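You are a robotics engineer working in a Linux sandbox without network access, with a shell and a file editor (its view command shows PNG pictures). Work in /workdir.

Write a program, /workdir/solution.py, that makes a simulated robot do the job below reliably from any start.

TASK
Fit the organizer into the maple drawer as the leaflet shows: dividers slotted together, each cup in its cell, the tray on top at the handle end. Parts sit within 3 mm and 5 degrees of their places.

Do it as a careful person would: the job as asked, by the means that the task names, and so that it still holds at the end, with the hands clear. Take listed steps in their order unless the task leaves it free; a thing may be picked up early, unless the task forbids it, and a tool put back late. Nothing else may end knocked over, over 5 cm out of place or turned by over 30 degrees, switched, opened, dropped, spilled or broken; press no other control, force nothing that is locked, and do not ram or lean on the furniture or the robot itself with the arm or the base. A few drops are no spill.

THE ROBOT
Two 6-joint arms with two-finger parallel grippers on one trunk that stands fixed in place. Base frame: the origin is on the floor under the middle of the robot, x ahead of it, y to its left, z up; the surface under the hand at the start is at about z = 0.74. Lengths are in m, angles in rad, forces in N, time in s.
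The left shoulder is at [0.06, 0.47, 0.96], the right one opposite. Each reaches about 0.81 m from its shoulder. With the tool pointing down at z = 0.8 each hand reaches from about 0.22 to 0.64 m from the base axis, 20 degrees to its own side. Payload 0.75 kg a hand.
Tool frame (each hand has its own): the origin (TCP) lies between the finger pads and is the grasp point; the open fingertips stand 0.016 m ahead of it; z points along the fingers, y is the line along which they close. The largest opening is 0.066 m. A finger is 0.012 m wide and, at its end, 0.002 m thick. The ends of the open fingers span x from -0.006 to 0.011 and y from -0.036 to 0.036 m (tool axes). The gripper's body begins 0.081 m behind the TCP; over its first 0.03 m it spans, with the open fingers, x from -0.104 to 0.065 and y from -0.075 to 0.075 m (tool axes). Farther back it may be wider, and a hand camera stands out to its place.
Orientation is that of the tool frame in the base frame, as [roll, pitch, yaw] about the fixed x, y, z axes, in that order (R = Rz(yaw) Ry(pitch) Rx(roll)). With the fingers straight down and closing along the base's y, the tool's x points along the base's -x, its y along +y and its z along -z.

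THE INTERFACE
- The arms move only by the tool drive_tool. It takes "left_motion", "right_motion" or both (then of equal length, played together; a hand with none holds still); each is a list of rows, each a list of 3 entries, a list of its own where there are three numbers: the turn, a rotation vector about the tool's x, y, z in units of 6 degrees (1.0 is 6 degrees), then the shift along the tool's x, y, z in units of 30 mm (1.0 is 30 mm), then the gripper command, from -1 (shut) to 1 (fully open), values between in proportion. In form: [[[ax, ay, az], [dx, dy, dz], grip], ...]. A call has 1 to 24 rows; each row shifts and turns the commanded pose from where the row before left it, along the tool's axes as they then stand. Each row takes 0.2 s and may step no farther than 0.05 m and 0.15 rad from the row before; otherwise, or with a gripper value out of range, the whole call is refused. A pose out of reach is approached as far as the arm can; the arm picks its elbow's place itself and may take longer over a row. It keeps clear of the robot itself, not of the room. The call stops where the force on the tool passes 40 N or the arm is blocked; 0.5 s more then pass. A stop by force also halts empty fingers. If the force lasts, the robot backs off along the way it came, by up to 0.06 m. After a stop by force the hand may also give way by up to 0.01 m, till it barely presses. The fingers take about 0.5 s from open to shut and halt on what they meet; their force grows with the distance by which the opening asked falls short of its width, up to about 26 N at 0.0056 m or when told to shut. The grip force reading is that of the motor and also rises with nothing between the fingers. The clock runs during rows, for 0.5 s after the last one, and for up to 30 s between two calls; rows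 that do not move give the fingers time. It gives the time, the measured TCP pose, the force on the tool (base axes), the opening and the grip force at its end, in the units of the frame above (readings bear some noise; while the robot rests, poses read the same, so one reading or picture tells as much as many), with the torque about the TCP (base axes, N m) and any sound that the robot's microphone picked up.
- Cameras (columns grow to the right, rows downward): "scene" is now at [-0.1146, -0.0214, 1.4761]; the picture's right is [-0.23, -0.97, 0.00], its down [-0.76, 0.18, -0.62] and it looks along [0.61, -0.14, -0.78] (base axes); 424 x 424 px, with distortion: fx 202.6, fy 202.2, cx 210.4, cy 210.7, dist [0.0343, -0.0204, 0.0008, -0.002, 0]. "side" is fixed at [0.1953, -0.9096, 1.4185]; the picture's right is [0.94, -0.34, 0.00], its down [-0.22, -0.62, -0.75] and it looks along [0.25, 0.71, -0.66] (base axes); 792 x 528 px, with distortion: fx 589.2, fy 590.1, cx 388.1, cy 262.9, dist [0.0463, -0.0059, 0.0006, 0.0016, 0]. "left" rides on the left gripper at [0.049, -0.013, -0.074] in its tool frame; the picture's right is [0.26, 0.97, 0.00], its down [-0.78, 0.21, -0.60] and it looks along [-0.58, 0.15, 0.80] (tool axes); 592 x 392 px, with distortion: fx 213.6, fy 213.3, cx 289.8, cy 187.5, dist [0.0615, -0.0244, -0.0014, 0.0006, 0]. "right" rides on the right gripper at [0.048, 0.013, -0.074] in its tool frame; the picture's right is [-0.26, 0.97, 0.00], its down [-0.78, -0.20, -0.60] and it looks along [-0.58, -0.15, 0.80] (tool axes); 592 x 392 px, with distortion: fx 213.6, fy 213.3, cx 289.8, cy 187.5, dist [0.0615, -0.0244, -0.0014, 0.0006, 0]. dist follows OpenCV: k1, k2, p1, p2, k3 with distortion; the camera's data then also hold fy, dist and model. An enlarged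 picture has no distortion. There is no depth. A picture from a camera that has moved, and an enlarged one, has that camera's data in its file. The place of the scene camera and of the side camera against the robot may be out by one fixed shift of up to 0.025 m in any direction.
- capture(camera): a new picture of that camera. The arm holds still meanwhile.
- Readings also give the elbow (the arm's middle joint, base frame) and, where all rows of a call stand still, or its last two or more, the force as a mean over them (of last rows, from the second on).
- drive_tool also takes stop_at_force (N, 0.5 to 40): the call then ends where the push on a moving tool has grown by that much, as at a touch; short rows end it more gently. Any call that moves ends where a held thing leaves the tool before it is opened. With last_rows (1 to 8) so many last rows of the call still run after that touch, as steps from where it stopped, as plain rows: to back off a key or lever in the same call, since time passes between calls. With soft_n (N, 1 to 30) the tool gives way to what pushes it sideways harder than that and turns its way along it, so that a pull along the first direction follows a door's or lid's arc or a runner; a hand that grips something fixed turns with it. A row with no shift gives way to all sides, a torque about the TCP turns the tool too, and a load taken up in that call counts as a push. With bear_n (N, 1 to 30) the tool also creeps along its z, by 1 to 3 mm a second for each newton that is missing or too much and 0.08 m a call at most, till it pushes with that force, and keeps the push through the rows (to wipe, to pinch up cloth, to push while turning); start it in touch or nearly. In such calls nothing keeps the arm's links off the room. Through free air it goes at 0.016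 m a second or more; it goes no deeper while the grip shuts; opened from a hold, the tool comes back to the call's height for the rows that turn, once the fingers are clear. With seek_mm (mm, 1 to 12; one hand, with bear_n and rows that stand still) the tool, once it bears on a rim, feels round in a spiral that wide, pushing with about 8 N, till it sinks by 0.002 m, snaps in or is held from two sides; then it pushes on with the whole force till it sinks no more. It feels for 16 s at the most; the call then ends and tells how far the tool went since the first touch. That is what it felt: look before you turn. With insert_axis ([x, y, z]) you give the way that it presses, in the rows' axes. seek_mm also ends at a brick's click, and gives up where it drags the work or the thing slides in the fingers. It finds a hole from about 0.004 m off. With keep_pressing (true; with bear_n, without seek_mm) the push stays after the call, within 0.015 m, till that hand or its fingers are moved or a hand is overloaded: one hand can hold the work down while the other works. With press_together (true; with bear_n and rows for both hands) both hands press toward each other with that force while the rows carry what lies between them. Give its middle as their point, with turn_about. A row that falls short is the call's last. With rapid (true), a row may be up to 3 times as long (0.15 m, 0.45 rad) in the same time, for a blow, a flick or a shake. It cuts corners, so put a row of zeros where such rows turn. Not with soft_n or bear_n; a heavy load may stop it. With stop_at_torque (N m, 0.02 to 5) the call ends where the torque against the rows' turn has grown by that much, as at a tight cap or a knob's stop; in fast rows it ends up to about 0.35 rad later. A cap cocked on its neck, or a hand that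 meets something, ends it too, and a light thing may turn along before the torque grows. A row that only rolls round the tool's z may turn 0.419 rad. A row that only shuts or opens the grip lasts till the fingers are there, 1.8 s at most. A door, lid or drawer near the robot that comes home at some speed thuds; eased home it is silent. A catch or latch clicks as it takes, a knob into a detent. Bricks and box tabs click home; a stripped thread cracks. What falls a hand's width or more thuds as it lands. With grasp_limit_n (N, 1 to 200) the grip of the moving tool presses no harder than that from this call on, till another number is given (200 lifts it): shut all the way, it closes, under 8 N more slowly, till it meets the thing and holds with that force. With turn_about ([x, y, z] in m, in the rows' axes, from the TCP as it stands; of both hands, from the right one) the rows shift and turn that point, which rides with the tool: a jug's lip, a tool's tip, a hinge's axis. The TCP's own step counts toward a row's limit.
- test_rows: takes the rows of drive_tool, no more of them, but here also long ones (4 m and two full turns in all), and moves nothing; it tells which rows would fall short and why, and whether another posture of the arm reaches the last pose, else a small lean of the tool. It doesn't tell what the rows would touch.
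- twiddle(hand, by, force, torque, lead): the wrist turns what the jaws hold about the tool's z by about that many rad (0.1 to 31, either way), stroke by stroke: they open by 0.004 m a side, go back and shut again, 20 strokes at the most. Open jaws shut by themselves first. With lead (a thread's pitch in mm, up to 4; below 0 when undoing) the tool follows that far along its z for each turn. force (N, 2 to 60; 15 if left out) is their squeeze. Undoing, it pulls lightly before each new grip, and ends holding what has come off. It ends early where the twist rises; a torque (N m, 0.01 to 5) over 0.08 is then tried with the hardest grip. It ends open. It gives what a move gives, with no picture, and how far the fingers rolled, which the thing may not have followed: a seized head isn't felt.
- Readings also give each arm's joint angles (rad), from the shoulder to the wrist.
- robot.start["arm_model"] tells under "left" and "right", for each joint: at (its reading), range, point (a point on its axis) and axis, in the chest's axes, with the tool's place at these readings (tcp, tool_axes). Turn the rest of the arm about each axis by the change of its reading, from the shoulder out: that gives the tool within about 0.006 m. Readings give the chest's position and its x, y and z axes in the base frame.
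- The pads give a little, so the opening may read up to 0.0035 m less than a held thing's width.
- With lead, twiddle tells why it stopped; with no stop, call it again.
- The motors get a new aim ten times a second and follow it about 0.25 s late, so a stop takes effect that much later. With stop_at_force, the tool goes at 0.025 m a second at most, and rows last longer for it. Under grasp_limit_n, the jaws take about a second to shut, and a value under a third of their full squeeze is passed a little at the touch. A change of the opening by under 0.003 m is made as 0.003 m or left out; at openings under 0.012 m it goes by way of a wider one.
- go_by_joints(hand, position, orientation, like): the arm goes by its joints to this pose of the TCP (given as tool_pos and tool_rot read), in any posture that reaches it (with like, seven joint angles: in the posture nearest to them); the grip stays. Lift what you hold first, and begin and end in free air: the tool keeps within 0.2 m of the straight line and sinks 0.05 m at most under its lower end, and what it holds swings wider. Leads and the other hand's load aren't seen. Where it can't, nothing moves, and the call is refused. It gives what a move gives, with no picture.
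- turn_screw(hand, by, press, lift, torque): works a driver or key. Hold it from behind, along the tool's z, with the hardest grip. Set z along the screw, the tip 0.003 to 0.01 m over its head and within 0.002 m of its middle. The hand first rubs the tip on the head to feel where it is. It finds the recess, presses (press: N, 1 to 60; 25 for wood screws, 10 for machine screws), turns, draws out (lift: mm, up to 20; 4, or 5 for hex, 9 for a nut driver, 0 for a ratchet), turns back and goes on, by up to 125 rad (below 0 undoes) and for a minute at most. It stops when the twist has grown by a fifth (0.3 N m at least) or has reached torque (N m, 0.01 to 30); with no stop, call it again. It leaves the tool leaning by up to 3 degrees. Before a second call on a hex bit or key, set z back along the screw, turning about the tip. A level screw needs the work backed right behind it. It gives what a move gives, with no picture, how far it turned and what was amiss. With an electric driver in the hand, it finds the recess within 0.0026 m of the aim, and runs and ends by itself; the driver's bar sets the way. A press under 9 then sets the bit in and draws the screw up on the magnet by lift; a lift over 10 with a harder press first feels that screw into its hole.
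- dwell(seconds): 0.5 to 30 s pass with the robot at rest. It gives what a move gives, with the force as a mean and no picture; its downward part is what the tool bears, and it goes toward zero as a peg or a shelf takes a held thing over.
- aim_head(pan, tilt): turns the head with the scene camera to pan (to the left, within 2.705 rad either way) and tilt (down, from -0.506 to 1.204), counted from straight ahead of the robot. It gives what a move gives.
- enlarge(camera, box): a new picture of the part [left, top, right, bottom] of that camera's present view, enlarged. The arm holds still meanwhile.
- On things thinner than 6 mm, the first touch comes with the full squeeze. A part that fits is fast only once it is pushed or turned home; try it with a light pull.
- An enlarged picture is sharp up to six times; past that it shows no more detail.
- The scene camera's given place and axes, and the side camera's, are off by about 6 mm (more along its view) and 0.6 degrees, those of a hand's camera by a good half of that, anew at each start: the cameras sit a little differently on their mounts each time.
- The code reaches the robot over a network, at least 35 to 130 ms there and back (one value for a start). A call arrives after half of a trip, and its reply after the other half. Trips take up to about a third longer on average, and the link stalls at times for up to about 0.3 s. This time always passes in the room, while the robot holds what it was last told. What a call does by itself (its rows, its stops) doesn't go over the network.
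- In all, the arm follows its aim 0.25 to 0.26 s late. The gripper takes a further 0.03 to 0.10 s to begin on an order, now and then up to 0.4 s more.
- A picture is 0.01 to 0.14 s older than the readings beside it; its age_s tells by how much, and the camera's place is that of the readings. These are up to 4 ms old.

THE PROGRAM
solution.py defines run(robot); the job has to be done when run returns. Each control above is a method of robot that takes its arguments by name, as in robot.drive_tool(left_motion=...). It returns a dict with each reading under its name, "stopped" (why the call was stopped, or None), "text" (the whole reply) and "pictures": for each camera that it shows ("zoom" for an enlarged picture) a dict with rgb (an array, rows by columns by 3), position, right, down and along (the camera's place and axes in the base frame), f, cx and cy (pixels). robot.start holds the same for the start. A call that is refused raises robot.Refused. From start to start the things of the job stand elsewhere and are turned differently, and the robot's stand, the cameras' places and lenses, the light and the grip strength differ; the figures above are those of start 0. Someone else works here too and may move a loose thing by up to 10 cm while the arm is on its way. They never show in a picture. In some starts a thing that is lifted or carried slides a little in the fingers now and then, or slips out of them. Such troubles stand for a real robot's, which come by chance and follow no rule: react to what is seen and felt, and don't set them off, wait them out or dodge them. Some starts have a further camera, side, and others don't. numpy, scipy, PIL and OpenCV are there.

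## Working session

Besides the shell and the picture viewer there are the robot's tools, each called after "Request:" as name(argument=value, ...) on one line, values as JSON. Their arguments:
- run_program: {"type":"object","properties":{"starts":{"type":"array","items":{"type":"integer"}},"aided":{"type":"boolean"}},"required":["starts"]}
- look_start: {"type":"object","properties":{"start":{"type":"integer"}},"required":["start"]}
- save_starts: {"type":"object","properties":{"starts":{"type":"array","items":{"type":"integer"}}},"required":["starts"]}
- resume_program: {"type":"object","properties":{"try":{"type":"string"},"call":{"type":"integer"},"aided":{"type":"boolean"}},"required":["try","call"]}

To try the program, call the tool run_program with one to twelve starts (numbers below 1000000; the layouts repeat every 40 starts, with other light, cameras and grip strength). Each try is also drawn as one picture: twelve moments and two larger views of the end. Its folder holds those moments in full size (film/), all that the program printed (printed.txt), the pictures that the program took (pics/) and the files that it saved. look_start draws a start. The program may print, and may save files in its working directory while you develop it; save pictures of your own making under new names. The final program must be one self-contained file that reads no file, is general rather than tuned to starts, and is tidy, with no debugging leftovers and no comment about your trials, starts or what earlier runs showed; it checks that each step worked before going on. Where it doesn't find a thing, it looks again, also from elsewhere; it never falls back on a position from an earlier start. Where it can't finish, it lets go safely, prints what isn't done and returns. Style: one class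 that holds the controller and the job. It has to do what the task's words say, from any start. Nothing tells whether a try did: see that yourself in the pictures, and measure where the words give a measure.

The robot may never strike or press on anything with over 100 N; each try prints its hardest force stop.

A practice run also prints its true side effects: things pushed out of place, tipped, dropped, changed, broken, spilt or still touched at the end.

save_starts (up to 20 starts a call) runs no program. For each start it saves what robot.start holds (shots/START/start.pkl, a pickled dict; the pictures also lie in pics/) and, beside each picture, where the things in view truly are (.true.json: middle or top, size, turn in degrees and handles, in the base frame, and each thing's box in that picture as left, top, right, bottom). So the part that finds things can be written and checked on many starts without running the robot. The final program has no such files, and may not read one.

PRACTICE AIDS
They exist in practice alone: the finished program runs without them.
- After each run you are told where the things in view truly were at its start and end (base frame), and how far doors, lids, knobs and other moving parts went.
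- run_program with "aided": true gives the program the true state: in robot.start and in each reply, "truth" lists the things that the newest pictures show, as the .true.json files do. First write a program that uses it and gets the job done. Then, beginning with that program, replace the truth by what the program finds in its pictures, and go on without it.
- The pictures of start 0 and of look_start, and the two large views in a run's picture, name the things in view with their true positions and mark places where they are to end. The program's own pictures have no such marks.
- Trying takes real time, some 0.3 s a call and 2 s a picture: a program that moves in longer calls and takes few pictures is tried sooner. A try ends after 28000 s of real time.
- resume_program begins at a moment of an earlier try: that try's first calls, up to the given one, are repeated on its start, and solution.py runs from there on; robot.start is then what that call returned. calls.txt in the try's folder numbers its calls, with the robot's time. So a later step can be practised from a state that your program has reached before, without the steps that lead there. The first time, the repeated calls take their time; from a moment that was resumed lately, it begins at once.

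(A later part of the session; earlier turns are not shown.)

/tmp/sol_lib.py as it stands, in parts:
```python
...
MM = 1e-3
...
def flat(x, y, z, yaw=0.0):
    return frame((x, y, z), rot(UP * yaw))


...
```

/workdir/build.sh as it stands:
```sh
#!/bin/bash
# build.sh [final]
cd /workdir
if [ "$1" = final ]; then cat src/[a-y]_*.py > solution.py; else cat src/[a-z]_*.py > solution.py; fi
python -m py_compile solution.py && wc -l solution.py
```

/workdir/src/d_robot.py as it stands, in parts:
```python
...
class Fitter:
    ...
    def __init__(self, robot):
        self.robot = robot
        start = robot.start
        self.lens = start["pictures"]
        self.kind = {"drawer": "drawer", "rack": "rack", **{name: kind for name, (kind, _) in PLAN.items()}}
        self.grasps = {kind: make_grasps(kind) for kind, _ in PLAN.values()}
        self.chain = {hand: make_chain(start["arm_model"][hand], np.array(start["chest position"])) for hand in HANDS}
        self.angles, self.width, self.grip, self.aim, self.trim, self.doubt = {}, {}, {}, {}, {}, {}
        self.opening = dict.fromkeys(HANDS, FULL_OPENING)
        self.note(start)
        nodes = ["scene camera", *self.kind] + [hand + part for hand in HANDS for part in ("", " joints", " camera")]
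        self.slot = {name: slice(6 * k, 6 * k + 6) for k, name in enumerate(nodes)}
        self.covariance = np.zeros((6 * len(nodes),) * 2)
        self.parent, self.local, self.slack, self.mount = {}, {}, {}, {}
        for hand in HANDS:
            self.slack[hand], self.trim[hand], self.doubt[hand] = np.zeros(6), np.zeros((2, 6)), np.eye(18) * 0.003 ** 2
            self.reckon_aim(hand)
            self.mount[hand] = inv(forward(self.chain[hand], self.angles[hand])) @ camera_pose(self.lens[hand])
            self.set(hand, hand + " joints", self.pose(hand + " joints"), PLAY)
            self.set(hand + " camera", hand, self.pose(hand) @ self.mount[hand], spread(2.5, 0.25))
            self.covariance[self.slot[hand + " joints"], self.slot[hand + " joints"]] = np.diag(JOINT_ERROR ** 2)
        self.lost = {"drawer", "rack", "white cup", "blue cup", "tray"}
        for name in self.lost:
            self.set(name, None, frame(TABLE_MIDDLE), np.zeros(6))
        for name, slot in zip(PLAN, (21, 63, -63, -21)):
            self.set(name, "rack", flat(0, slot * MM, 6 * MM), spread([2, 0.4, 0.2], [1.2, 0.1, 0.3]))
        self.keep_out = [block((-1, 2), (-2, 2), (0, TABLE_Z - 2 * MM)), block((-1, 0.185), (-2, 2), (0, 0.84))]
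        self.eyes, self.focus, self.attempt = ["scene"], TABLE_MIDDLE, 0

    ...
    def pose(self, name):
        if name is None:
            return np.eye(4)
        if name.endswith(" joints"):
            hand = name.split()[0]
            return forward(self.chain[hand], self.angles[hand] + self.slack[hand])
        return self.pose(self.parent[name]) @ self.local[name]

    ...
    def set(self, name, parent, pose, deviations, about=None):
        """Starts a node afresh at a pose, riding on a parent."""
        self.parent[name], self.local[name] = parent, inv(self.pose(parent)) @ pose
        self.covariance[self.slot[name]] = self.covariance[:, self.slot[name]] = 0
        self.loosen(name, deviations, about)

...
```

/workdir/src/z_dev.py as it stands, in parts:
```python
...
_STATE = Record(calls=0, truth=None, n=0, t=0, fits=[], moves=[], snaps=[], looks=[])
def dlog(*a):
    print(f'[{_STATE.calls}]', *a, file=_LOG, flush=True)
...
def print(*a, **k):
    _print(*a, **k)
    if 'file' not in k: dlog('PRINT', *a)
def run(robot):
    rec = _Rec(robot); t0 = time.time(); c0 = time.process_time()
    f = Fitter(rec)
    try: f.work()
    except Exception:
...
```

```bash
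cd /workdir && python - <<'EOF'
def sub(fn, a, b):
    s = open(fn).read(); assert s.count(a) == 1, (fn, a, s.count(a)); open(fn, 'w').write(s.replace(a, b))
sub('src/d_robot.py', 'self.set(name, "rack", flat(0, slot * MM, 6 * MM)', 'self.set(name, "rack", self.pose("rack") @ flat(0, slot * MM, 6 * MM)')
sub('src/z_dev.py', '''    if 'file' not in k: dlog('PRINT', *a)
''', '''    if 'file' not in k:
        dlog('PRINT', *a); _STATE.n += 1
        if _STATE.n == _LIMIT: raise KeyError('dev abort')
_LIMIT = 5
''')
EOF
./build.sh; for s in 4 11 31; do echo == $s; cut -c1-230 runs/014_start$s/dev.txt | grep -v ' mv \|travel\|jaws' | sed -n '24,60p' | grep -v "rack:"; done
```

```text
1560 solution.py
== 4
[54]   look 0.7s S tray:0.79/222 | L tray:0.78/204 | R tray:0.62/459 = 0.72 [254] inn [ 0.47 -0.44  0.74]   vs truth [-5 -2 -2] tilt 0
[60] FORGET ['first long divider'] t=122.9
[60] PRINT first long divider: the first long divider isn't where it was
[60] INSTALL ['first long divider'] t=122.9
[63] LOCATE ['first long divider', False] t=122.9
[70]   look 3.2s S fld:0.53/49 | L fld:0.50/113 | R fld:0.70/190 = 0.57 [107, 108, 105, 88, 88] inn [ 0.72 -0.76  0.74]   vs truth [  298 -1079    -3] tilt 0
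[73]   look 4.0s S fld:0.68/68 | L fld:0.69/118 | R fld:0.74/183 = 0.70 [120, 122, 109, 119, 133] inn [ 0.62 -0.77  0.74]   vs truth [  202 -1086   -10] tilt 0
[77]   look 0.6s S fld:0.73/71 | L fld:0.60/137 | R fld:0.82/202 = 0.71 [137, 139] inn [-1.   1.  -1.3 -0.3  0.1  0.1]   vs truth [  203 -1087   -11] tilt 0
[77] PLAN first long divider 2.3s cost 0.7 right tip [-10.   0.  17.] z [-0.42  0.   -0.91] w 6 z 0.008
[77] GRASP ['first long divider', 'right'] t=158.2
[83]   look 1.6s S fld:0.77/113 | L fld:0.61/139 | R fld:0.17/127 = 0.51 [86, 87] inn [-0.6  1.2 -1.4 -0.1  0.1  0. ]   vs truth [  204 -1089   -13] tilt 0
[88]   look 0.7s S fld:0.72/97 | L fld:0.60/134 | R fld:0.16/135 = 0.49 [78, 81] inn [-0.9  0.9 -0.9 -0.   0.1  0.1]   vs truth [  205 -1090   -13] tilt 0
[92]   look 0.6s S fld:0.71/86 | L fld:0.59/123 | R fld:0.15/146 = 0.48 [71, 73] inn [-0.3  0.8 -0.7  0.   0.1  0.1]   vs truth [  205 -1091   -14] tilt 0
[94] PRINT first long divider: the fingers didn't close on it
[97] INSTALL ['first long divider'] t=188.4
[100]   look 0.6s S fld:0.68/81 | L fld:0.63/140 | R fld:0.78/129 = 0.69 [123, 125] inn [ 0.2  0.2 -0.2 -0.1  0.   0. ]   vs truth [  205 -1091   -14] tilt 0
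[100] PLAN first long divider 1.7s cost 0.4 right tip [10.  0. 17.] z [-0.26  0.   -0.97] w 6 z 0.008
[100] GRASP ['first long divider', 'right'] t=188.4
[105]   look 0.7s S fld:0.80/114 | L fld:0.64/139 | R fld:0.18/142 = 0.53 [88, 89] inn [-0.5  1.3 -1.  -0.   0.1 -0. ]   vs truth [  205 -1092   -15] tilt 0
[109]   look 0.7s S fld:0.70/100 | L fld:0.58/139 | R fld:0.21/142 = 0.49 [77, 76] inn [-0.2  0.7 -0.8 -0.   0.1  0.1]   vs truth [  205 -1093   -16] tilt 0
[113]   look 0.6s S fld:0.66/87 | L fld:0.54/125 | R fld:0.25/137 = 0.47 [72, 71] inn [-0.7  0.7 -0.6  0.   0.  -0. ]   vs truth [  206 -1094   -16] tilt 0
[115] PRINT first long divider: the fingers didn't close on it
[118] INSTALL ['first long divider'] t=215.7
[121]   look 0.6s S fld:0.67/79 | L fld:0.65/139 | R fld:0.77/127 = 0.69 [122, 122] inn [-0.1 -0.2  0.1 -0.  -0.1 -0. ]   vs truth [  206 -1094   -16] tilt 0
[121] PLAN first long divider 2.0s cost 0.8 right tip [10.  0. 17.] z [-0.34  0.   -0.94] w 6 z 0.008
[121] GRASP ['first long divider', 'right'] t=215.7
[125]   look 0.4s S fld:0.76/112 | L fld:0.65/139 | R fld:0.19/137 = 0.53 [88, 90] inn [-0.2  0.4 -0.4 -0.   0.  -0. ]   vs truth [  206 -1094   -16] tilt 0
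[129]   look 0.9s S fld:0.74/98 | L fld:0.61/135 | R fld:0.20/144 = 0.51 [79, 79] inn [-0.2  0.4 -0.4 -0.   0.   0. ]   vs truth [  206 -1095   -17] tilt 0
[135]   look 1.4s S fld:0.69/86 | L fld:0.56/124 | R fld:0.33/151 = 0.52 [68, 71] inn [-0.2  0.4 -0.4 -0.   0.   0. ]   vs truth [  206 -1095   -17] tilt 0
[138] PRINT first long divider: the fingers didn't close on it
[140] INSTALL ['first long divider'] t=244.4
[143]   look 0.6s S fld:0.70/81 | L fld:0.68/136 | R fld:0.77/128 = 0.71 [124, 130] inn [-0.3  0.1 -0.1 -0.1  0.   0. ]   vs truth [  207 -1095   -17] tilt 0
[143] PLAN first long divider 2.1s cost 1.4 right tip [50.  0. 17.] z [-0.09  0.   -1.  ] w 6 z 0.008
[143] GRASP ['first long divider', 'right'] t=244.4
[148]   look 0.7s S fld:0.78/110 | L fld:0.63/137 | R fld:0.27/132 = 0.55 [85, 89] inn [-0.5  0.4 -0.4 -0.   0.  -0. ]   vs truth [  207 -1096   -18] tilt 0
[152]   look 0.6s S fld:0.69/104 | L fld:0.64/133 | R fld:0.23/142 = 0.51 [71, 78] inn [ 2.7  0.5 -0.4 -0.   0.   0.1]   vs truth [  204 -1096   -18] tilt 0
== 11
[61]   look 0.7s S wc:0.81/99 | L wc:0.75/95 | R wc:0.84/224 = 0.79 [206, 205] inn [ 0.41 -0.34  0.74]   vs truth [ 6 -1 -4] tilt 7
[61] LOCATE ['blue cup', False] t=119.0
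[66]   look 1.2s S bc:0.92/72 | L bc:0.91/32 | R bc:0.99/135 = 0.93 [172, 172, 173, 0] inn [ 0.68 -0.39  0.74]   vs truth [10 -1 -4] tilt 0
[66] LOCATE ['tray', False] t=126.1
[70]   look 0.6s S tray:0.87/187 | L tray:0.87/193 | R tray:0.73/221 = 0.81 [233] inn [ 0.63 -0.48  0.74]   vs truth [ 7 -1 -4] tilt 0
[73] LOCATE ['rack', False] t=142.0
[87] FORGET ['first long divider'] t=166.4
[87] PRINT first long divider: the first long divider isn't where it was
[87] INSTALL ['first long divider'] t=166.4
[90] LOCATE ['first long divider', False] t=166.4
[95]   look 2.1s S fld:0.56/57 | L fld:0.51/45 | R fld:0.47/161 = 0.51 [62, 54, 12, 57, 70] inn [ 0.85 -0.77  0.75]   vs truth [  323 -1025     7] tilt 0
[100]   look 1.0s S fld:0.38/102 | L fld:0.40/15 | R fld:0.34/147 = 0.36 [0, 0, 0] inn [ 0.61 -0.32  0.74]   vs truth [  83 -573   -3] tilt 0
[105]   look 0.5s S fld:0.17/40 | L fld:0.22/111 | R fld:0.17/65 = 0.19 [0] inn [0.85 0.18 0.74]   vs truth [331 -73  -3] tilt 0
[110]   look 0.8s S fld:0.31/105 | L fld:0.41/69 | R fld:0.33/123 = 0.35 [0, 10, 19] inn [ 0.5  -0.32  0.75]   vs truth [ -27 -571    0] tilt 0
[110] LOCATE ['first long divider', True] t=218.6
[113] LOCATE ['first long divider', False] t=228.3
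[118]   look 2.6s S fld:0.28/147 | L fld:0.65/136 | R fld:0.14/135 = 0.35 [45, 48, 44, 44] inn [0.51 0.52 0.76]   vs truth [-23 216   9] tilt 0
[123]   look 2.4s S fld:0.30/60 | L fld:0.81/54 | R fld:0.20/98 = 0.43 [17, 53, 16, 33] inn [0.72 0.54 0.73]   vs truth [203 236 -25] tilt 0
[126]   look 1.1s S fld:0.27/118 | L fld:0.63/145 | R fld:0.20/138 = 0.36 [0, 44] inn [0.6  0.53 0.75]   vs truth [ 64 220   3] tilt 0
[131]   look 2.6s S fld:0.31/113 | L fld:0.46/95 | R fld:0.24/25 = 0.35 [40, 28, 0, 24, 0] inn [0.34 0.48 0.74]   vs truth [-185  187   -3] tilt 0
[131] LOCATE ['first long divider', True] t=266.4
[134] LOCATE ['first long divider', False] t=274.8
[139]   look 1.5s S fld:0.58/130 | L fld:0.17/165 | R fld:0.23/171 = 0.32 [40, 36] inn [ 0.46 -0.19  0.74]   vs truth [ -67 -447   -8] tilt 0
[142]   look 1.4s S fld:0.69/144 | L fld:0.23/183 | R fld:0.25/182 = 0.39 [47, 49] inn [ 0.46 -0.12  0.74]   vs truth [ -62 -377  -10] tilt 0
[147]   look 0.7s S fld:0.42/146 | L fld:0.28/218 | R fld:0.30/184 = 0.33 [0] inn [ 0.47 -0.01  0.74]   vs truth [ -56 -262   -3] tilt 0
[152]   look 0.5s S fld:0.25/110 | L fld:0.59/29 | R fld:0.33/120 = 0.35 [14] inn [ 0.53 -0.34  0.74]   vs truth [   6 -593   -6] tilt 0
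[152] LOCATE ['first long divider', True] t=309.1
[152] PRINT first long divider: no sight of the first long divider
[152] INSTALL ['first long divider'] t=309.1
[157] LOCATE ['first long divider', False] t=318.9
[162]   look 2.4s S fld:0.68/31 | L fld:0.57/118 | R fld:0.29/173 = 0.48 [39, 52, 14, 19, 36] inn [ 0.79 -0.78  0.75]   vs truth [  270 -1036     0] tilt 0
[167]   look 0.9s S fld:0.29/121 | L fld:0.39/41 | R fld:0.40/141 = 0.35 [0, 0] inn [ 0.6  -0.32  0.74]   vs truth [  80 -573   -3] tilt 0
[172]   look 0.5s S fld:0.20/40 | L fld:0.18/119 | R fld:0.19/77 = 0.19 [0] inn [0.85 0.18 0.74]   vs truth [331 -73  -3] tilt 0
[177]   look 1.6s S fld:0.35/119 | L fld:0.42/52 | R fld:0.50/111 = 0.42 [18, 33, 0] inn [ 0.53 -0.29  0.75]   vs truth [   4 -555    3] tilt 0
== 31
[53]   look 0.6s S tray:0.96/191 | L tray:0.93/189 | R tray:0.57/313 = 0.81 [277] inn [ 0.51 -0.4   0.74]   vs truth [-2 -8 -4] tilt 0
[58] FORGET ['first long divider'] t=121.3
[58] PRINT first long divider: the first long divider isn't where it was
[58] INSTALL ['first long divider'] t=121.3
[61] LOCATE ['first long divider', False] t=121.3
[66]   look 1.3s S fld:0.54/112 | L fld:0.29/99 | R fld:0.07/133 = 0.30 [32, 33] inn [ 0.51 -0.26  0.74]   vs truth [  33 -604   -4] tilt 0
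[71]   look 2.4s S fld:0.56/59 | L fld:0.11/93 | R fld:0.20/145 = 0.29 [0, 40, 0, 24] inn [ 0.85 -0.27  0.74]   vs truth [ 374 -609   -4] tilt 0
[76]   look 3.5s S fld:0.71/117 | L fld:0.09/109 | R fld:0.21/175 = 0.33 [44, 45, 43, 41, 39] inn [ 0.28 -0.39  0.73]   vs truth [-203 -737  -18] tilt 0
[81]   look 3.4s S fld:0.70/94 | L fld:0.39/135 | R fld:0.33/205 = 0.47 [33, 41, 45] inn [ 0.83 -0.75  0.74]   vs truth [  345 -1091    -8] tilt 0
[81] LOCATE ['first long divider', True] t=170.0
[84] LOCATE ['first long divider', False] t=182.7
[89]   look 1.4s S fld:0.29/35 | L fld:0.25/114 | R fld:0.11/122 = 0.20 [0, 0, 0] inn [0.85 0.19 0.74]   vs truth [ 376 -152   -3] tilt 0
[94]   look 1.1s S fld:0.06/94 | L fld:0.16/136 | R fld:0.32/111 = 0.18 [0, 0, 0] inn [0.69 0.19 0.74]   vs truth [ 209 -152   -3] tilt 0
[99]   look 0.9s S fld:0.29/162 | L fld:0.34/152 | R fld:0.65/65 = 0.42 [15, 18] inn [0.45 0.6  0.75]   vs truth [-18 215   3] tilt 0
[104]   look 1.5s S fld:0.20/94 | L fld:0.25/95 | R fld:0.10/134 = 0.18 [0, 0, 0] inn [0.78 0.19 0.74]   vs truth [ 306 -155   -3] tilt 0
[104] LOCATE ['first long divider', True] t=218.1
[107] LOCATE ['first long divider', False] t=225.1
[112]   look 0.9s S fld:0.09/89 | L fld:0.31/135 | R fld:0.32/108 = 0.24 [0, 0] inn [ 0.82 -0.1   0.74]   vs truth [ 338 -442   -3] tilt 0
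[117]   look 1.9s S fld:0.57/133 | L fld:0.35/142 | R fld:0.48/130 = 0.46 [37, 71, 54] inn [ 0.3  -0.01  0.72]   vs truth [-177 -357  -22] tilt 0
[122]   look 1.2s S fld:0.08/85 | L fld:0.15/54 | R fld:0.15/117 = 0.12 [0, 0, 0] inn [ 0.68 -0.17  0.74]   vs truth [ 200 -519   -3] tilt 0
[126]   look 1.4s S fld:0.21/52 | L fld:0.33/96 | R fld:0.22/100 = 0.25 [0, 0, 0, 0] inn [ 0.75 -0.13  0.74]   vs truth [ 272 -472   -3] tilt 0
[126] LOCATE ['first long divider', True] t=263.3
[126] PRINT first long divider: no sight of the first long divider
[126] INSTALL ['first long divider'] t=263.3
[131] LOCATE ['first long divider', False] t=270.9
[136]   look 0.8s S fld:0.51/117 | L fld:0.39/96 | R fld:0.20/150 = 0.36 [0, 34] inn [ 0.51 -0.26  0.74]   vs truth [  31 -604   -6] tilt 0
[141]   look 1.8s S fld:0.42/84 | L fld:0.06/99 | R fld:0.23/145 = 0.23 [25, 19, 0] inn [ 0.87 -0.27  0.75]   vs truth [ 388 -613    4] tilt 0
[146]   look 2.6s S fld:0.68/117 | L fld:0.08/117 | R fld:0.22/173 = 0.32 [43, 43, 36, 36] inn [ 0.28 -0.39  0.73]   vs truth [-203 -731  -18] tilt 0
[151]   look 1.8s S fld:0.79/82 | L fld:0.48/132 | R fld:0.35/178 = 0.53 [65, 43, 38] inn [ 0.84 -0.75  0.74]   vs truth [  357 -1089    -2] tilt 0
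[151] LOCATE ['first long divider', True] t=319.5
[157]   look 4.6s S fld:0.34/70 | L fld:0.25/177 | R fld:0.22/65 = 0.27 [0, 0, 0, 0, 0, 0, 0, 0, 0, 0] inn [0.73 0.23 0.74]   vs truth [ 237 -111   -7] tilt 0
[160]   look 2.5s L fld:0.49/100 | R fld:0.19/58 = 0.33 [32, 0, 24, 0, 0, 33, 32, 0] inn [0.65 0.08 0.82]   vs truth [ 188 -266   37] tilt 0
[164]   look 4.0s S fld:0.31/91 | L fld:0.32/56 | R fld:0.22/86 = 0.28 [0, 0, 0, 0, 0, 0, 0, 0, 0, 0] inn [0.71 0.44 0.74]   vs truth [248  97  -7] tilt 0
[168]   look 4.5s S fld:0.27/48 | L fld:0.18/87 | R fld:0.24/113 = 0.23 [0, 0, 0, 0, 0, 0, 0, 0, 0, 0] inn [0.75 0.37 0.77]   vs truth [258  23  -7] tilt 0
[171] LOCATE ['first long divider', False] t=372.0
[176]   look 1.6s S fld:0.57/69 | L fld:0.07/122 | R fld:0.14/86 = 0.25 [27, 0, 30] inn [0.82 0.18 0.74]   vs truth [ 347 -167   -5] tilt 0
```

Request:
run_program(starts=[0,4,11,31], aided=true)

```text
start 0: the program ran to its end; ended at 1123 s after 685 calls; force stops 0; side effects: none; picture: runs/015_start0/film.png
truly, at the start (base frame, m): maple drawer case middle [0.449, -0.177, 0.79], turned 90.0 degrees; long divider middle [0.455, 0.249, 0.766], turned 19.0 degrees; cross divider middle [0.483, 0.17, 0.766], turned 19.0 degrees; long divider middle [0.469, 0.21, 0.766], turned 19.0 degrees; cross divider middle [0.496, 0.131, 0.766], turned 19.0 degrees; blue organizer cup middle [0.581, -0.431, 0.776], turned -43.0 degrees; white organizer cup middle [0.344, -0.465, 0.776], turned 14.0 degrees; sliding top tray middle [0.469, -0.547, 0.757], turned -86.0 degrees; divider board middle [0.476, 0.19, 0.75], turned -71.0 degrees; cup board middle [0.466, -0.5, 0.743], turned -86.0 degrees
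truly, at the end (base frame, m): maple drawer case middle [0.45, -0.178, 0.79], turned 89.0 degrees; long divider middle [0.416, -0.15, 0.768], turned 89.0 degrees; cross divider middle [0.451, -0.13, 0.768], turned 179.0 degrees; long divider middle [0.486, -0.151, 0.768], turned 89.0 degrees; cross divider middle [0.452, -0.066, 0.768], turned 179.0 degrees; blue organizer cup middle [0.522, -0.099, 0.778], turned -1.0 degrees; white organizer cup middle [0.383, -0.098, 0.778], turned 90.0 degrees; sliding top tray middle [0.449, -0.249, 0.799], turned -90.0 degrees; cup board middle [0.466, -0.5, 0.743], turned -86.0 degrees; divider board middle [0.475, 0.191, 0.75], turned -71.0 degrees
Every part is in its place.
real 2072 cpu 331 calls 685 sim 1119.7

start 4: the program ran to its end; ended at 803 s after 510 calls; force stops 0; side effects: none; picture: runs/015_start4/film.png
truly, at the start (base frame, m): maple drawer case middle [0.432, -0.019, 0.79], turned -90.0 degrees; long divider middle [0.414, 0.359, 0.766], turned 4.0 degrees; cross divider middle [0.42, 0.275, 0.766], turned 4.0 degrees; long divider middle [0.417, 0.317, 0.766], turned 4.0 degrees; cross divider middle [0.422, 0.233, 0.766], turned 4.0 degrees; blue organizer cup middle [0.529, -0.296, 0.776], turned 99.0 degrees; white organizer cup middle [0.319, -0.347, 0.776], turned 20.0 degrees; sliding top tray middle [0.477, -0.437, 0.757], turned 140.0 degrees; divider board middle [0.418, 0.296, 0.75], turned -86.0 degrees; cup board middle [0.414, -0.384, 0.743], turned -86.0 degrees
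truly, at the end (base frame, m): maple drawer case middle [0.432, -0.019, 0.79], turned -90.0 degrees; long divider middle [0.467, -0.046, 0.768], turned -90.0 degrees; cross divider middle [0.431, -0.066, 0.768], turned 0.0 degrees; long divider middle [0.397, -0.047, 0.768], turned -90.0 degrees; cross divider middle [0.432, -0.131, 0.768], turned -180.0 degrees; blue organizer cup middle [0.364, -0.099, 0.778], turned 0.0 degrees; white organizer cup middle [0.502, -0.099, 0.778], turned -89.0 degrees; sliding top tray middle [0.432, 0.053, 0.799], turned -89.0 degrees; divider board middle [0.418, 0.298, 0.75], turned -86.0 degrees; cup board middle [0.414, -0.384, 0.743], turned -86.0 degrees
Every part is in its place.
real 1523 cpu 231 calls 510 sim 803.0

start 11: the program ran to its end; ended at 1058 s after 603 calls; force stops 0; side effects: none; picture: runs/015_start11/film.png
truly, at the start (base frame, m): maple drawer case middle [0.598, -0.096, 0.79], turned -94.0 degrees; long divider middle [0.526, 0.298, 0.766], turned -4.0 degrees; cross divider middle [0.521, 0.214, 0.766], turned -4.0 degrees; long divider middle [0.523, 0.256, 0.766], turned -4.0 degrees; cross divider middle [0.518, 0.172, 0.766], turned -4.0 degrees; blue organizer cup middle [0.672, -0.39, 0.776], turned -87.0 degrees; white organizer cup middle [0.4, -0.335, 0.773], turned -95.0 degrees; sliding top tray middle [0.62, -0.482, 0.757], turned 90.0 degrees; divider board middle [0.522, 0.235, 0.75], turned -94.0 degrees
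truly, at the end (base frame, m): maple drawer case middle [0.609, -0.091, 0.79], turned -93.0 degrees; long divider middle [0.643, -0.121, 0.768], turned -92.0 degrees; cross divider middle [0.608, -0.138, 0.768], turned 177.0 degrees; long divider middle [0.573, -0.117, 0.768], turned -93.0 degrees; cross divider middle [0.605, -0.203, 0.768], turned 177.0 degrees; blue organizer cup middle [0.536, -0.166, 0.778], turned -92.0 degrees; white organizer cup middle [0.674, -0.172, 0.778], turned 87.0 degrees; sliding top tray middle [0.612, -0.018, 0.799], turned 88.0 degrees; divider board middle [0.522, 0.234, 0.75], turned -93.0 degrees; cup board middle [0.573, -0.425, 0.743], turned -93.0 degrees
white cup: no way to carry it
white cup: no way to carry it
white cup: no way to carry it
white cup: no way to carry it
second long divider: no way to carry it
= old(self, *a, **k)
  File "solution.py", line 1200, in plan
    raise RuntimeError("no way to carry it")
RuntimeError: no way to carry it

During handling of the above exception, another exception occurred:

Traceback (most recent call last):
  File "solution.py", line 1555, in run
    try: f.work()
         ~~~~~~^^
  File "solution.py", line 1435, in work
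    print(f"{name}: {trouble}")
    ~~~~~^^^^^^^^^^^^^^^^^^^^^^
  File "solution.py", line 1550, in print
    if _STATE.n == _LIMIT: raise KeyError('dev abort')
                           ^^^^^^^^^^^^^^^^^^^^^^^^^^^
KeyError: 'dev abort'

real 1885 cpu 281 calls 603 sim 1043.2

start 31: the program ran to its end; ended at 1606 s after 925 calls; force stops 0; side effects: none; picture: runs/015_start31/film.png
truly, at the start (base frame, m): maple drawer case middle [0.495, -0.038, 0.79], turned 177.0 degrees; long divider middle [0.464, 0.386, 0.766], turned 19.0 degrees; cross divider middle [0.491, 0.307, 0.766], turned 19.0 degrees; long divider middle [0.478, 0.346, 0.766], turned 19.0 degrees; cross divider middle [0.505, 0.267, 0.766], turned 19.0 degrees; blue organizer cup middle [0.658, -0.336, 0.776], turned -173.0 degrees; white organizer cup middle [0.446, -0.285, 0.776], turned 3.0 degrees; sliding top tray middle [0.514, -0.395, 0.757], turned -104.0 degrees; cup board middle [0.525, -0.349, 0.743], turned -104.0 degrees
truly, at the end (base frame, m): maple drawer case middle [0.498, -0.046, 0.79], turned 178.0 degrees; long divider middle [0.469, -0.08, 0.768], turned 178.0 degrees; cross divider middle [0.45, -0.045, 0.768], turned -92.0 degrees; long divider middle [0.472, -0.01, 0.768], turned 178.0 degrees; cross divider middle [0.385, -0.043, 0.768], turned 88.0 degrees; blue organizer cup middle [0.421, 0.026, 0.778], turned 89.0 degrees; white organizer cup middle [0.417, -0.113, 0.778], turned 88.0 degrees; sliding top tray middle [0.569, -0.048, 0.799], turned -2.0 degrees; divider board middle [0.485, 0.326, 0.75], turned -71.0 degrees; cup board middle [0.525, -0.349, 0.743], turned -104.0 degrees
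white cup: it has moved
blue cup: the drawer isn't where it was
blue cup: the blue cup isn't where it was
first long divider: the first long divider isn't where it was
first long divider: no sight of the first long divider
rvey
    raise RuntimeError("no sight of the " + " or the ".join(self.lost & set(wanted)))
RuntimeError: no sight of the first long divider

During handling of the above exception, another exception occurred:

Traceback (most recent call last):
  File "solution.py", line 1555, in run
    try: f.work()
         ~~~~~~^^
  File "solution.py", line 1435, in work
    print(f"{name}: {trouble}")
    ~~~~~^^^^^^^^^^^^^^^^^^^^^^
  File "solution.py", line 1550, in print
    if _STATE.n == _LIMIT: raise KeyError('dev abort')
                           ^^^^^^^^^^^^^^^^^^^^^^^^^^^
KeyError: 'dev abort'

real 3136 cpu 752 calls 925 sim 1605.9
```

```bash
cd /workdir; ls runs/015_start11 | grep -v fit; for s in 11 31; do echo == $s; cut -c1-290 runs/015_start$s/dev.txt | grep -v ' mv \|travel\|jaws' | sed 's/ sd \[[^]]*\]//' | tac | sed '/PUT \[.tray/q' | tac | head -42; done
```

```text
calls.txt
dev.txt
film
film.png
log.pkl
pics
printed.txt
solution.py
== 11
[551] PUT ['tray'] t=970.6
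[556]   look 1.3s S tray:0.48/23 D:0.83/216 | L tray:0.82/156 D:0.83/288 | R tray:0.84/76 D:0.86/234 = 0.75 [120, 108] inn [-1.2  1.7  0.   0.8  0.4 -0.6]  rel [ 1.5  3.2 74.8  0.8  0.4  0. ]  vs truth [-3 -1 -1] tilt 1
[556] ENTER ['tray'] t=978.2
[566]   look 1.2s S tray:0.53/17 D:0.81/215 | L tray:0.83/140 D:0.83/270 | R tray:0.80/55 D:0.95/265 = 0.76 [101, 34] inn [-0.1  0.5  0.3  0.1 -0.1 -0.1]  rel [ 0.1  0.3  6.6  0.1 -0.2  0. ]  vs truth [-4  0 -1] tilt 0
[571]   look 1.4s S tray:0.25/8 D:0.82/229 | L tray:0.66/101 D:0.84/282 | R tray:0.47/30 D:0.91/246 = 0.55 [57, 57] inn [ 0.1 -1.  -0.   0.5  0.   0.2]  rel [-0.  -0.1 -1.4  0.3  0.1  0.1]  vs truth [-3  0 -1] tilt 0
[571] LET_GO ['tray', 'drawer'] t=995.5
[575] INSPECT ['tray'] t=1007.5
[578]   look 2.4s S tray:0.86/70 D:0.90/393 | L tray:0.83/95 D:0.89/338 | R tray:0.91/92 D:0.97/386 = 0.86 [135, 134, 91] inn [ 0.5  1.9  0.4 -0.7 -0.   0.5]  rel [ 0.5  1.8 -1.  -0.4  0.1  0.5]  vs truth [-5  0 -1] tilt 0
[578] INSPECT ['first long divider', 'second long divider', 'first cross divider', 'second cross divider', 'white cup', 'blue cup', 'tray'] t=1007.5
[583]   look 3.0s S fld:0.92/38 D:0.89/396 | L fld:0.85/20 D:0.90/311 | R fld:0.73/30 D:0.94/391 = 0.82 [66, 63, 25] inn [-0.2 -0.1  0.5  1.2  0.1  0. ]  rel [-0.7  0.1 -0.2  0.8  0.   0. ]  vs truth [-4  1  0] tilt 0
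[583]   look 1.9s S sld:0.86/64 D:0.89/395 | L sld:0.87/31 D:0.89/314 | R sld:0.73/56 D:0.94/394 = 0.80 [90, 99, 0] inn [-0.  -0.1  0.3  0.3 -0.1  0. ]  rel [-0.7 -0.5  0.1  0.8  0.   0.2]  vs truth [-5  2  0] tilt 0
[583]   look 1.8s S fcd:0.72/18 D:0.89/396 | L fcd:0.93/14 D:0.90/314 | R fcd:0.82/45 D:0.94/395 = 0.80 [40, 40, 12] inn [ 1.   0.  -0.1  0.4 -0.1 -0.1]  rel [-0.  -0.  -0.9 -0.1  0.2 -0. ]  vs truth [-5  0 -1] tilt 0
[583]   look 1.4s S scd:0.83/24 D:0.89/397 | L scd:0.90/39 D:0.89/313 | R scd:0.93/15 D:0.94/394 = 0.86 [45, 52, 34] inn [-0.2  0.1 -0.3 -0.1  0.2  0. ]  rel [-0.   0.  -0.9  0.1  0.5  0. ]  vs truth [-5  0 -1] tilt 0
[583]   look 1.9s S wc:1.00/11 D:0.90/396 | L wc:1.00/3 D:0.90/312 | R wc:0.89/37 D:0.94/394 = 0.89 [50, 25, 5] inn [-0.7  0.  -0.8 -0.5 -0.1 -1.5]  rel [-2.3  0.  -1.5  0.3  0.2 -1.8]  vs truth [-3  1 -2] tilt 0
[583]   look 1.6s S bc:0.75/24 D:0.90/397 | L bc:0.94/18 D:0.90/317 | R bc:0.93/54 D:0.95/393 = 0.86 [83, 78, 0] inn [-0.1 -0.3 -0.2 -0.3  0.2  0.1]  rel [-1.1  1.5 -1.6 -0.1  0.5  0.5]  vs truth [-4  0 -1] tilt 0
[583]   look 3.6s S tray:0.84/70 D:0.90/395 | L tray:0.75/106 D:0.90/314 | R tray:0.86/132 D:0.95/392 = 0.81 [136, 144, 32] inn [ 0.1  0.1 -0.2 -0.  -0.  -0.1]  rel [ 0.6  1.9 -1.1 -0.4  0.1  0.4]  vs truth [-5  0 -1] tilt 0
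[583] INSTALL ['white cup'] t=1013.9
[587]   look 2.4s S D:0.90/394 fld:0.92/38 sld:0.87/71 fcd:0.72/18 scd:0.74/19 wc:0.90/10 bc:0.68/25 tray:0.84/70 | L D:0.90/320 fld:0.83/18 sld:0.83/29 fcd:0.93/14 scd:0.97/31 wc:1.00/4 bc:0.83/18 tray:0.69/113 | R D:0.96/437 fld:0.71/31 sld:0.79/57 fcd:0.85/47 scd:0.87/15 wc:0.90/41 bc:0
[587] PRINT white cup: no way to carry it
[587] INSTALL ['white cup'] t=1030.5
[590]   look 2.1s S D:0.90/392 fld:0.92/39 sld:0.89/71 fcd:0.83/18 scd:0.81/16 wc:0.90/10 bc:0.68/25 tray:0.83/70 | L D:0.89/313 fld:0.95/19 sld:0.79/29 fcd:0.92/13 scd:0.97/31 wc:1.00/4 bc:0.83/18 tray:0.68/112 | R D:0.95/429 fld:0.77/31 sld:0.75/59 fcd:0.88/49 scd:0.87/15 wc:0.89/35 bc:0
[590] PRINT white cup: no way to carry it
[590] INSTALL ['white cup'] t=1030.5
[593]   look 1.9s S D:0.90/393 fld:0.95/37 sld:0.87/70 fcd:0.83/18 scd:0.82/17 wc:0.90/10 bc:0.68/25 tray:0.86/69 | L D:0.89/308 fld:0.94/18 sld:0.91/32 fcd:0.86/14 scd:0.97/32 wc:1.00/2 bc:1.00/15 tray:0.68/112 | R D:0.96/435 fld:0.69/32 sld:0.77/57 fcd:0.85/48 scd:0.87/15 wc:0.93/40 bc:0
[593] PRINT white cup: no way to carry it
[593] INSTALL ['white cup'] t=1030.5
[596]   look 1.9s S D:0.90/392 fld:0.95/41 sld:0.87/70 fcd:0.78/18 scd:0.83/18 wc:0.90/10 bc:0.71/24 tray:0.81/70 | L D:0.90/306 fld:0.89/19 sld:0.91/33 fcd:0.86/14 scd:0.94/31 wc:1.00/4 bc:1.00/16 tray:0.69/112 | R D:0.95/437 fld:0.73/33 sld:0.75/57 fcd:0.81/48 scd:0.86/14 wc:0.85/40 bc:0
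[596] PRINT white cup: no way to carry it
[596] INSPECT ['first long divider', 'second long divider', 'first cross divider', 'second cross divider', 'white cup', 'blue cup', 'tray'] t=1030.5
[600]   look 2.6s S fld:0.98/42 D:0.90/394 | L fld:0.95/21 D:0.90/313 | R fld:0.69/39 D:0.94/394 = 0.85 [70, 79, 23] inn [ 0.  -0.1  0.1 -0.2 -0.   0. ]  rel [-1.  -0.4  0.   0.4 -0.1  0. ]  vs truth [-4  2  0] tilt 0
[600]   look 1.6s S sld:0.82/76 D:0.90/394 | L sld:0.82/38 D:0.90/314 | R sld:0.68/59 D:0.94/391 = 0.75 [95, 101, 112] inn [-3.3 -1.1  1.1 -0.1  0.5  0.5]  rel [-3.7 -2.   1.4  0.8  0.5  0.6]  vs truth [-6  5  1] tilt 0
[600]   look 2.3s S fcd:0.75/20 D:0.90/394 | L fcd:0.92/13 D:0.90/312 | R fcd:0.87/45 D:0.93/393 = 0.82 [41, 41, 12] inn [ 0.3  0.1  0.   0.  -0.1  0. ]  rel [-0.   0.  -0.9 -0.   0.2 -0. ]  vs truth [-5  0 -1] tilt 0
[600]   look 1.8s S scd:0.76/25 D:0.90/394 | L scd:0.90/30 D:0.90/314 | R scd:0.93/14 D:0.93/392 = 0.83 [42, 41, 16] inn [-0.1 -0.1  0.  -0.2 -0.1 -0.1]  rel [-0.1  0.  -1.   0.2  0.4 -0. ]  vs truth [-5  0 -1] tilt 0
[600]   look 1.9s S wc:1.00/10 D:0.90/394 | L wc:1.00/4 D:0.90/313 | R wc:0.92/39 D:0.94/391 = 0.91 [51, 50, 5] inn [-0.2  0.  -0.   0.1  0.1  0.2]  rel [-2.3  0.1 -1.4  0.5  0.3 -1.5]  vs truth [-3  1 -2] tilt 0
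[600]   look 1.5s S bc:0.75/24 D:0.90/396 | L bc:0.94/18 D:0.90/312 | R bc:0.94/51 D:0.93/392 = 0.87 [81, 80, 0] inn [-0.1 -0.   0.1 -0.   0.1  0.1]  rel [-1.1  1.6 -1.6 -0.1  0.4  0.8]  vs truth [-4  0 -1] tilt 0
[600]   look 2.5s S tray:0.86/70 D:0.90/393 | L tray:0.75/112 D:0.89/312 | R tray:0.87/132 D:0.94/391 = 0.82 [136, 144, 31] inn [ 0.1 -0.8 -0.1  0.2  0.1  0. ]  rel [ 0.6  1.1 -1.2 -0.2  0.2  0.4]  vs truth [-4  1 -1] tilt 0
[600] INSTALL ['second long divider'] t=1043.2
[603]   look 2.3s S D:0.90/395 fld:0.95/44 sld:0.81/75 fcd:0.78/18 scd:0.84/19 wc:0.90/10 bc:0.68/25 tray:0.87/70 | L D:0.90/309 fld:0.85/20 sld:0.85/40 fcd:0.92/13 scd:0.90/31 wc:1.00/3 bc:0.94/18 tray:0.72/109 | R D:0.95/397 fld:0.76/29 sld:0.69/58 fcd:0.87/46 scd:0.93/14 wc:0.88/41 bc:0
[603] PRINT second long divider: no way to carry it
[603] Traceback (most recent call last):
  File "solution.py", line 1429, in work
    self.install(name)
== 31
[444] PUT ['tray'] t=709.3
[451]   look 2.3s S tray:0.94/113 D:0.76/407 | L tray:0.85/117 D:0.71/281 | R tray:0.47/98 D:0.78/150 = 0.74 [129, 152] inn [-0.2  0.3 -1.5  3.3  0.2 -0.5]  rel [ 1.1 -1.8 75.3  3.1 -0.2 -0.6]  vs truth [ 0 -8 -1] tilt 3
[451] ENTER ['tray'] t=724.7
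[460]   look 1.7s S tray:0.76/115 D:0.86/375 | L tray:0.90/112 D:0.79/280 | R tray:0.40/97 D:0.73/83 = 0.68 [117, 117] inn [ 0.1 -0.6 -0.7 -0.2  0.1  0.2]  rel [-0.5  1.1  7.3 -0.1 -0.1 -0.4]  vs truth [ 0 -8 -2] tilt 1
[468]   look 1.1s S tray:0.70/109 D:0.87/390 | L tray:0.79/86 D:0.80/265 | R tray:0.48/98 D:0.71/85 = 0.65 [113, 115] inn [-0.1  0.   0.7  0.   0.3  0.1]  rel [-0.2  0.2 -0.9 -0.3  0.4  0.1]  vs truth [ 1 -8 -2] tilt 0
[468] LET_GO ['tray', 'drawer'] t=745.5
[472] INSPECT ['tray'] t=757.9
[475]   look 2.2s S tray:0.81/130 D:0.91/445 | L tray:0.78/117 D:0.94/295 | R tray:0.87/70 D:0.95/276 = 0.81 [153, 162, 161] inn [ 1.   0.4 -0.1 -0.1 -0.1  0.4]  rel [ 0.7  0.6 -1.  -0.4  0.3  0.5]  vs truth [ 0 -8 -1] tilt 0
[475] INSPECT ['first long divider', 'second long divider', 'first cross divider', 'second cross divider', 'white cup', 'blue cup', 'tray'] t=757.9
[480]   look 1.5s S fld:0.59/78 D:0.91/444 | L fld:0.82/33 D:0.94/264 | R fld:0.91/23 D:0.88/235 = 0.72 [73, 70, 84] inn [ 0.3 -2.6 -0.4 -3.5 -0.1 -0.2]  rel [-0.4 -2.3 -1.3 -4.1 -0.  -0.1]  vs truth [ 1 -6 -1] tilt 0
[480]   look 1.5s S sld:0.68/25 D:0.91/445 | L sld:0.84/44 D:0.95/267 | R sld:0.82/33 D:0.87/233 = 0.78 [77, 70, 20] inn [-0.2  0.2 -0.4  0.4 -0.2  0. ]  rel [-0.3 -0.1 -1.4  0.   0.   0. ]  vs truth [-1 -6 -2] tilt 0
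[480]   look 1.5s S fcd:0.91/54 D:0.91/444 | L fcd:0.93/27 D:0.95/261 | R fcd:0.82/17 D:0.87/233 = 0.88 [52, 53, 12] inn [ 0.3 -0.7 -0.7 -0.7 -0.  -0.1]  rel [ 0.2 -0.4 -0.8  0.1 -0.1 -0.1]  vs truth [-1 -6 -1] tilt 0
[480]   look 1.3s S scd:0.71/31 D:0.91/442 | L scd:0.88/8 D:0.94/266 | R scd:0.50/4 D:0.88/230 = 0.69 [25, 30, 3] inn [-0.2 -0.1  0.3  0.3  0.2  0.1]  rel [-0.1 -1.5 -0.1 -1.5  0.5  0.2]  vs truth [-1 -6  0] tilt 0
[480]   look 1.3s S wc:0.98/44 D:0.91/444 | L wc:0.93/14 D:0.94/266 | R wc:0.92/13 D:0.88/230 = 0.93 [75, 75, 14] inn [ 0.1  0.1 -0.2  0.  -0.2  0.2]  rel [ 1.3 -0.5 -1.1  0.5  0.1 -0.7]  vs truth [-2 -6 -1] tilt 0
[480]   look 1.3s S bc:0.98/45 D:0.91/444 | L bc:0.73/30 D:0.94/266 | R bc:0.83/6 D:0.88/230 = 0.86 [72, 71, 31] inn [-0.1  0.  -0.   0.   0.1  0.1]  rel [ 1.1 -1.3 -1.2 -0.3  0.5 -0.4]  vs truth [ 0 -6 -1] tilt 0
[480]   look 1.7s S tray:0.82/136 D:0.92/444 | L tray:0.89/56 D:0.94/269 | R tray:0.88/58 D:0.88/230 = 0.85 [134, 132, 126] inn [-0.5 -1.1 -0.8  1.1 -0.2 -1. ]  rel [ 0.2 -0.4 -1.8  0.7  0.1 -0.6]  vs truth [ 0 -7 -2] tilt 0
[480] INSTALL ['first long divider'] t=764.4
[480] PRESS ['first long divider'] t=764.4
[490] INSPECT ['first long divider'] t=799.0
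[493]   look 1.7s S fld:0.70/53 D:0.91/443 | L fld:0.88/34 D:0.94/266 | R fld:0.96/23 D:0.84/141 = 0.80 [78, 74, 38] inn [ 0.4  2.5 -0.   4.   0.1  0.2]  rel [ 0.   0.1 -1.5 -0.1  0.  -0. ]  vs truth [ 0 -7 -2] tilt 0
[493] INSPECT ['first long divider', 'second long divider', 'first cross divider', 'second cross divider', 'white cup', 'blue cup', 'tray'] t=799.0
[496]   look 1.3s S fld:0.70/53 D:0.91/443 | L fld:0.88/34 D:0.95/268 | R fld:0.92/25 D:0.86/142 = 0.79 [78, 74, 73] inn [-0. -0.  0. -0.  0. -0.]  rel [ 0.   0.1 -1.5 -0.1  0.  -0. ]  vs truth [ 0 -7 -2] tilt 0
[496]   look 1.5s S sld:0.67/24 D:0.91/443 | L sld:0.87/45 D:0.95/269 | R sld:0.84/25 D:0.83/139 = 0.79 [74, 70, 61] inn [-0.1 -0.  -0.   0.1 -0.  -0. ]  rel [-0.4 -0.1 -1.4  0.   0.  -0. ]  vs truth [ 0 -6 -2] tilt 0
[496]   look 1.3s S fcd:0.96/52 D:0.91/443 | L fcd:0.96/27 D:0.95/271 | R fcd:0.83/18 D:0.86/138 = 0.92 [55, 53, 13] inn [-0.2  0.2  0.1  0.2 -0.1  0. ]  rel [ 0.  -0.2 -0.7  0.2 -0.1 -0.1]  vs truth [-1 -6 -1] tilt 0
[496]   look 1.8s S scd:0.84/25 D:0.91/442 | L scd:0.88/8 D:0.95/270 | R scd:1.00/6 D:0.84/141 = 0.83 [28, 34, 10] inn [ 0.   0.2 -0.5 -0.3 -0.1 -0.1]  rel [-0.1 -1.3 -0.6 -1.8  0.5  0.1]  vs truth [-1 -6 -1] tilt 0
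[496]   look 1.4s S wc:1.00/44 D:0.91/442 | L wc:0.87/15 D:0.95/272 | R wc:0.92/12 D:0.83/139 = 0.93 [75, 76, 23] inn [-0.2 -0.1 -0.1  0.   0.2 -0.2]  rel [ 1.1 -0.5 -1.3  0.5  0.3 -0.9]  vs truth [-2 -6 -1] tilt 0
[496]   look 1.3s S bc:0.96/46 D:0.91/442 | L bc:0.71/28 D:0.95/271 | R bc:0.89/9 D:0.84/141 = 0.85 [78, 74, 70] inn [ 0.1 -0.9 -0.1 -0.8 -0.  -0.7]  rel [ 1.1 -2.2 -1.2 -1.1  0.5 -1.1]  vs truth [ 0 -7 -1] tilt 0
[496]   look 1.4s S tray:0.80/135 D:0.91/441 | L tray:0.80/61 D:0.95/269 | R tray:0.00/0 D:0.84/140 = 0.79 [98, 94, 92] inn [-0.8  0.6 -0.5 -0.1  0.   0.1]  rel [-0.6  0.1 -2.2  0.7  0.1 -0.4]  vs truth [ 1 -8 -2] tilt 0
[496] INSTALL ['blue cup'] t=799.0
[500]   look 1.7s S D:0.91/442 fld:0.79/38 sld:0.67/24 fcd:0.96/53 scd:0.85/20 wc:0.98/44 bc:0.94/47 tray:0.81/129 | L D:0.92/275 fld:0.86/35 sld:0.82/44 fcd:0.96/26 scd:1.00/7 wc:0.93/14 bc:0.97/34 tray:0.81/59 | R D:0.82/141 fld:1.00/22 sld:0.75/24 fcd:0.83/18 scd:1.00/6 wc:0.92/12 bc:0.
[500] PLAN blue cup 2.1s cost 3.0 left tip [ -8. -26.  44.] z [ 0.09  0.   -1.  ] w 3 z 0.008
[500] GRASP ['blue cup', 'left'] t=813.0
[505]   look 3.9s S D:0.88/348 fld:0.15/20 sld:0.67/15 fcd:0.74/53 scd:0.82/17 wc:1.00/42 bc:0.51/37 tray:0.76/45 | L D:0.88/172 fld:0.42/43 sld:0.75/28 fcd:0.55/75 scd:0.33/6 wc:0.91/88 bc:0.72/54 tray:0.71/35 | R D:0.80/134 fld:0.14/22 sld:0.44/25 fcd:0.63/19 scd:1.00/7 wc:0.83/12 bc:0.8
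[509]   look 3.7s S D:0.87/347 fld:0.18/22 sld:0.62/21 fcd:0.69/54 scd:0.67/15 wc:1.00/42 bc:0.52/27 tray:0.79/56 | L D:0.87/147 fld:0.46/39 sld:0.82/28 fcd:0.47/90 scd:0.00/1 wc:0.90/69 bc:0.76/59 tray:0.90/39 | R D:0.78/129 fld:0.33/24 sld:0.48/25 fcd:0.58/19 scd:1.00/7 wc:0.85/13 bc:0.8
[514]   look 2.6s S D:0.85/349 fld:0.27/15 sld:0.58/19 fcd:0.63/54 scd:0.82/11 wc:1.00/43 bc:0.27/15 tray:0.81/67 | L D:0.53/156 fld:0.50/50 sld:0.75/32 fcd:0.31/108 scd:0.67/3 wc:0.85/27 bc:0.49/67 tray:0.85/33 | R D:0.72/126 fld:0.17/23 sld:0.50/24 fcd:0.53/17 scd:0.80/5 wc:0.92/13 bc:0.
[516] PLAN blue cup 0.0s cost 0.0 left tip [ -7. -26.  46.] z [ 0.09 -0.   -1.  ] w 0 z 0.008
[516] PUT ['blue cup'] t=840.3
[520]   look 1.3s S bc:0.71/28 D:0.86/331 | L bc:0.52/89 D:0.84/375 | R bc:0.53/17 D:0.77/141 = 0.57 [63, 63] inn [ 0.7 -0.8  0.5 -1.  -0.3  0.8]  rel [ -0.5  -2.1 117.4  -1.3  -0.4   1. ]  vs truth [ 1 -6 -1] tilt 2
[527]   look 1.1s S bc:0.46/28 D:0.87/345 | L bc:0.24/66 D:0.77/302 | R bc:0.53/17 D:0.77/125 = 0.35 [27, 27] inn [-1.8  0.1  0.7  0.   1.9  0. ]  rel [-2.9  0.6 48.3 -0.   2.1  0.1]  vs truth [ 0 -5  0] tilt 1
[530]   look 9.2s S bc:0.48/27 D:0.88/339 | L bc:0.16/68 D:0.79/305 | R bc:0.56/16 D:0.74/125 = 0.32 [26, 0, 0, 0, 0, 0, 0, 0, 11, 0, 0, 0, 0, 0, 0] inn [ 0.8  0.   0.8 -0.2 -0.5 -0.3]  rel [-2.2  0.4 48.6 -0.2  1.6 -0.2]  vs truth [ 1 -6  1] tilt 1
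[535]   look 0.8s S bc:0.56/25 D:0.90/347 | L bc:0.20/49 D:0.74/294 | R bc:0.60/10 D:0.75/126 = 0.35 [24, 26] inn [-1.  -0.2 -0.7 -0.3  0.7  0.1]  rel [-1.2 -0.4 28.  -0.2  0.5 -0. ]  vs truth [ 0 -5  0] tilt 2
[538]   look 8.4s S bc:0.00/4 D:0.90/348 | L bc:0.49/93 D:0.76/282 | R bc:0.50/6 D:0.77/124 = 0.45 [23, 8, 19, 0, 0, 31, 5, 0, 12, 0, 0, 11, 0, 0, 0] inn [-14.7   0.2  -2.6  -0.1  -7.8  -0.5]  rel [-15.9  -0.6  24.9  -0.2  -7.3  -0.5]  vs truth [ 1 14 -3] tilt 
```

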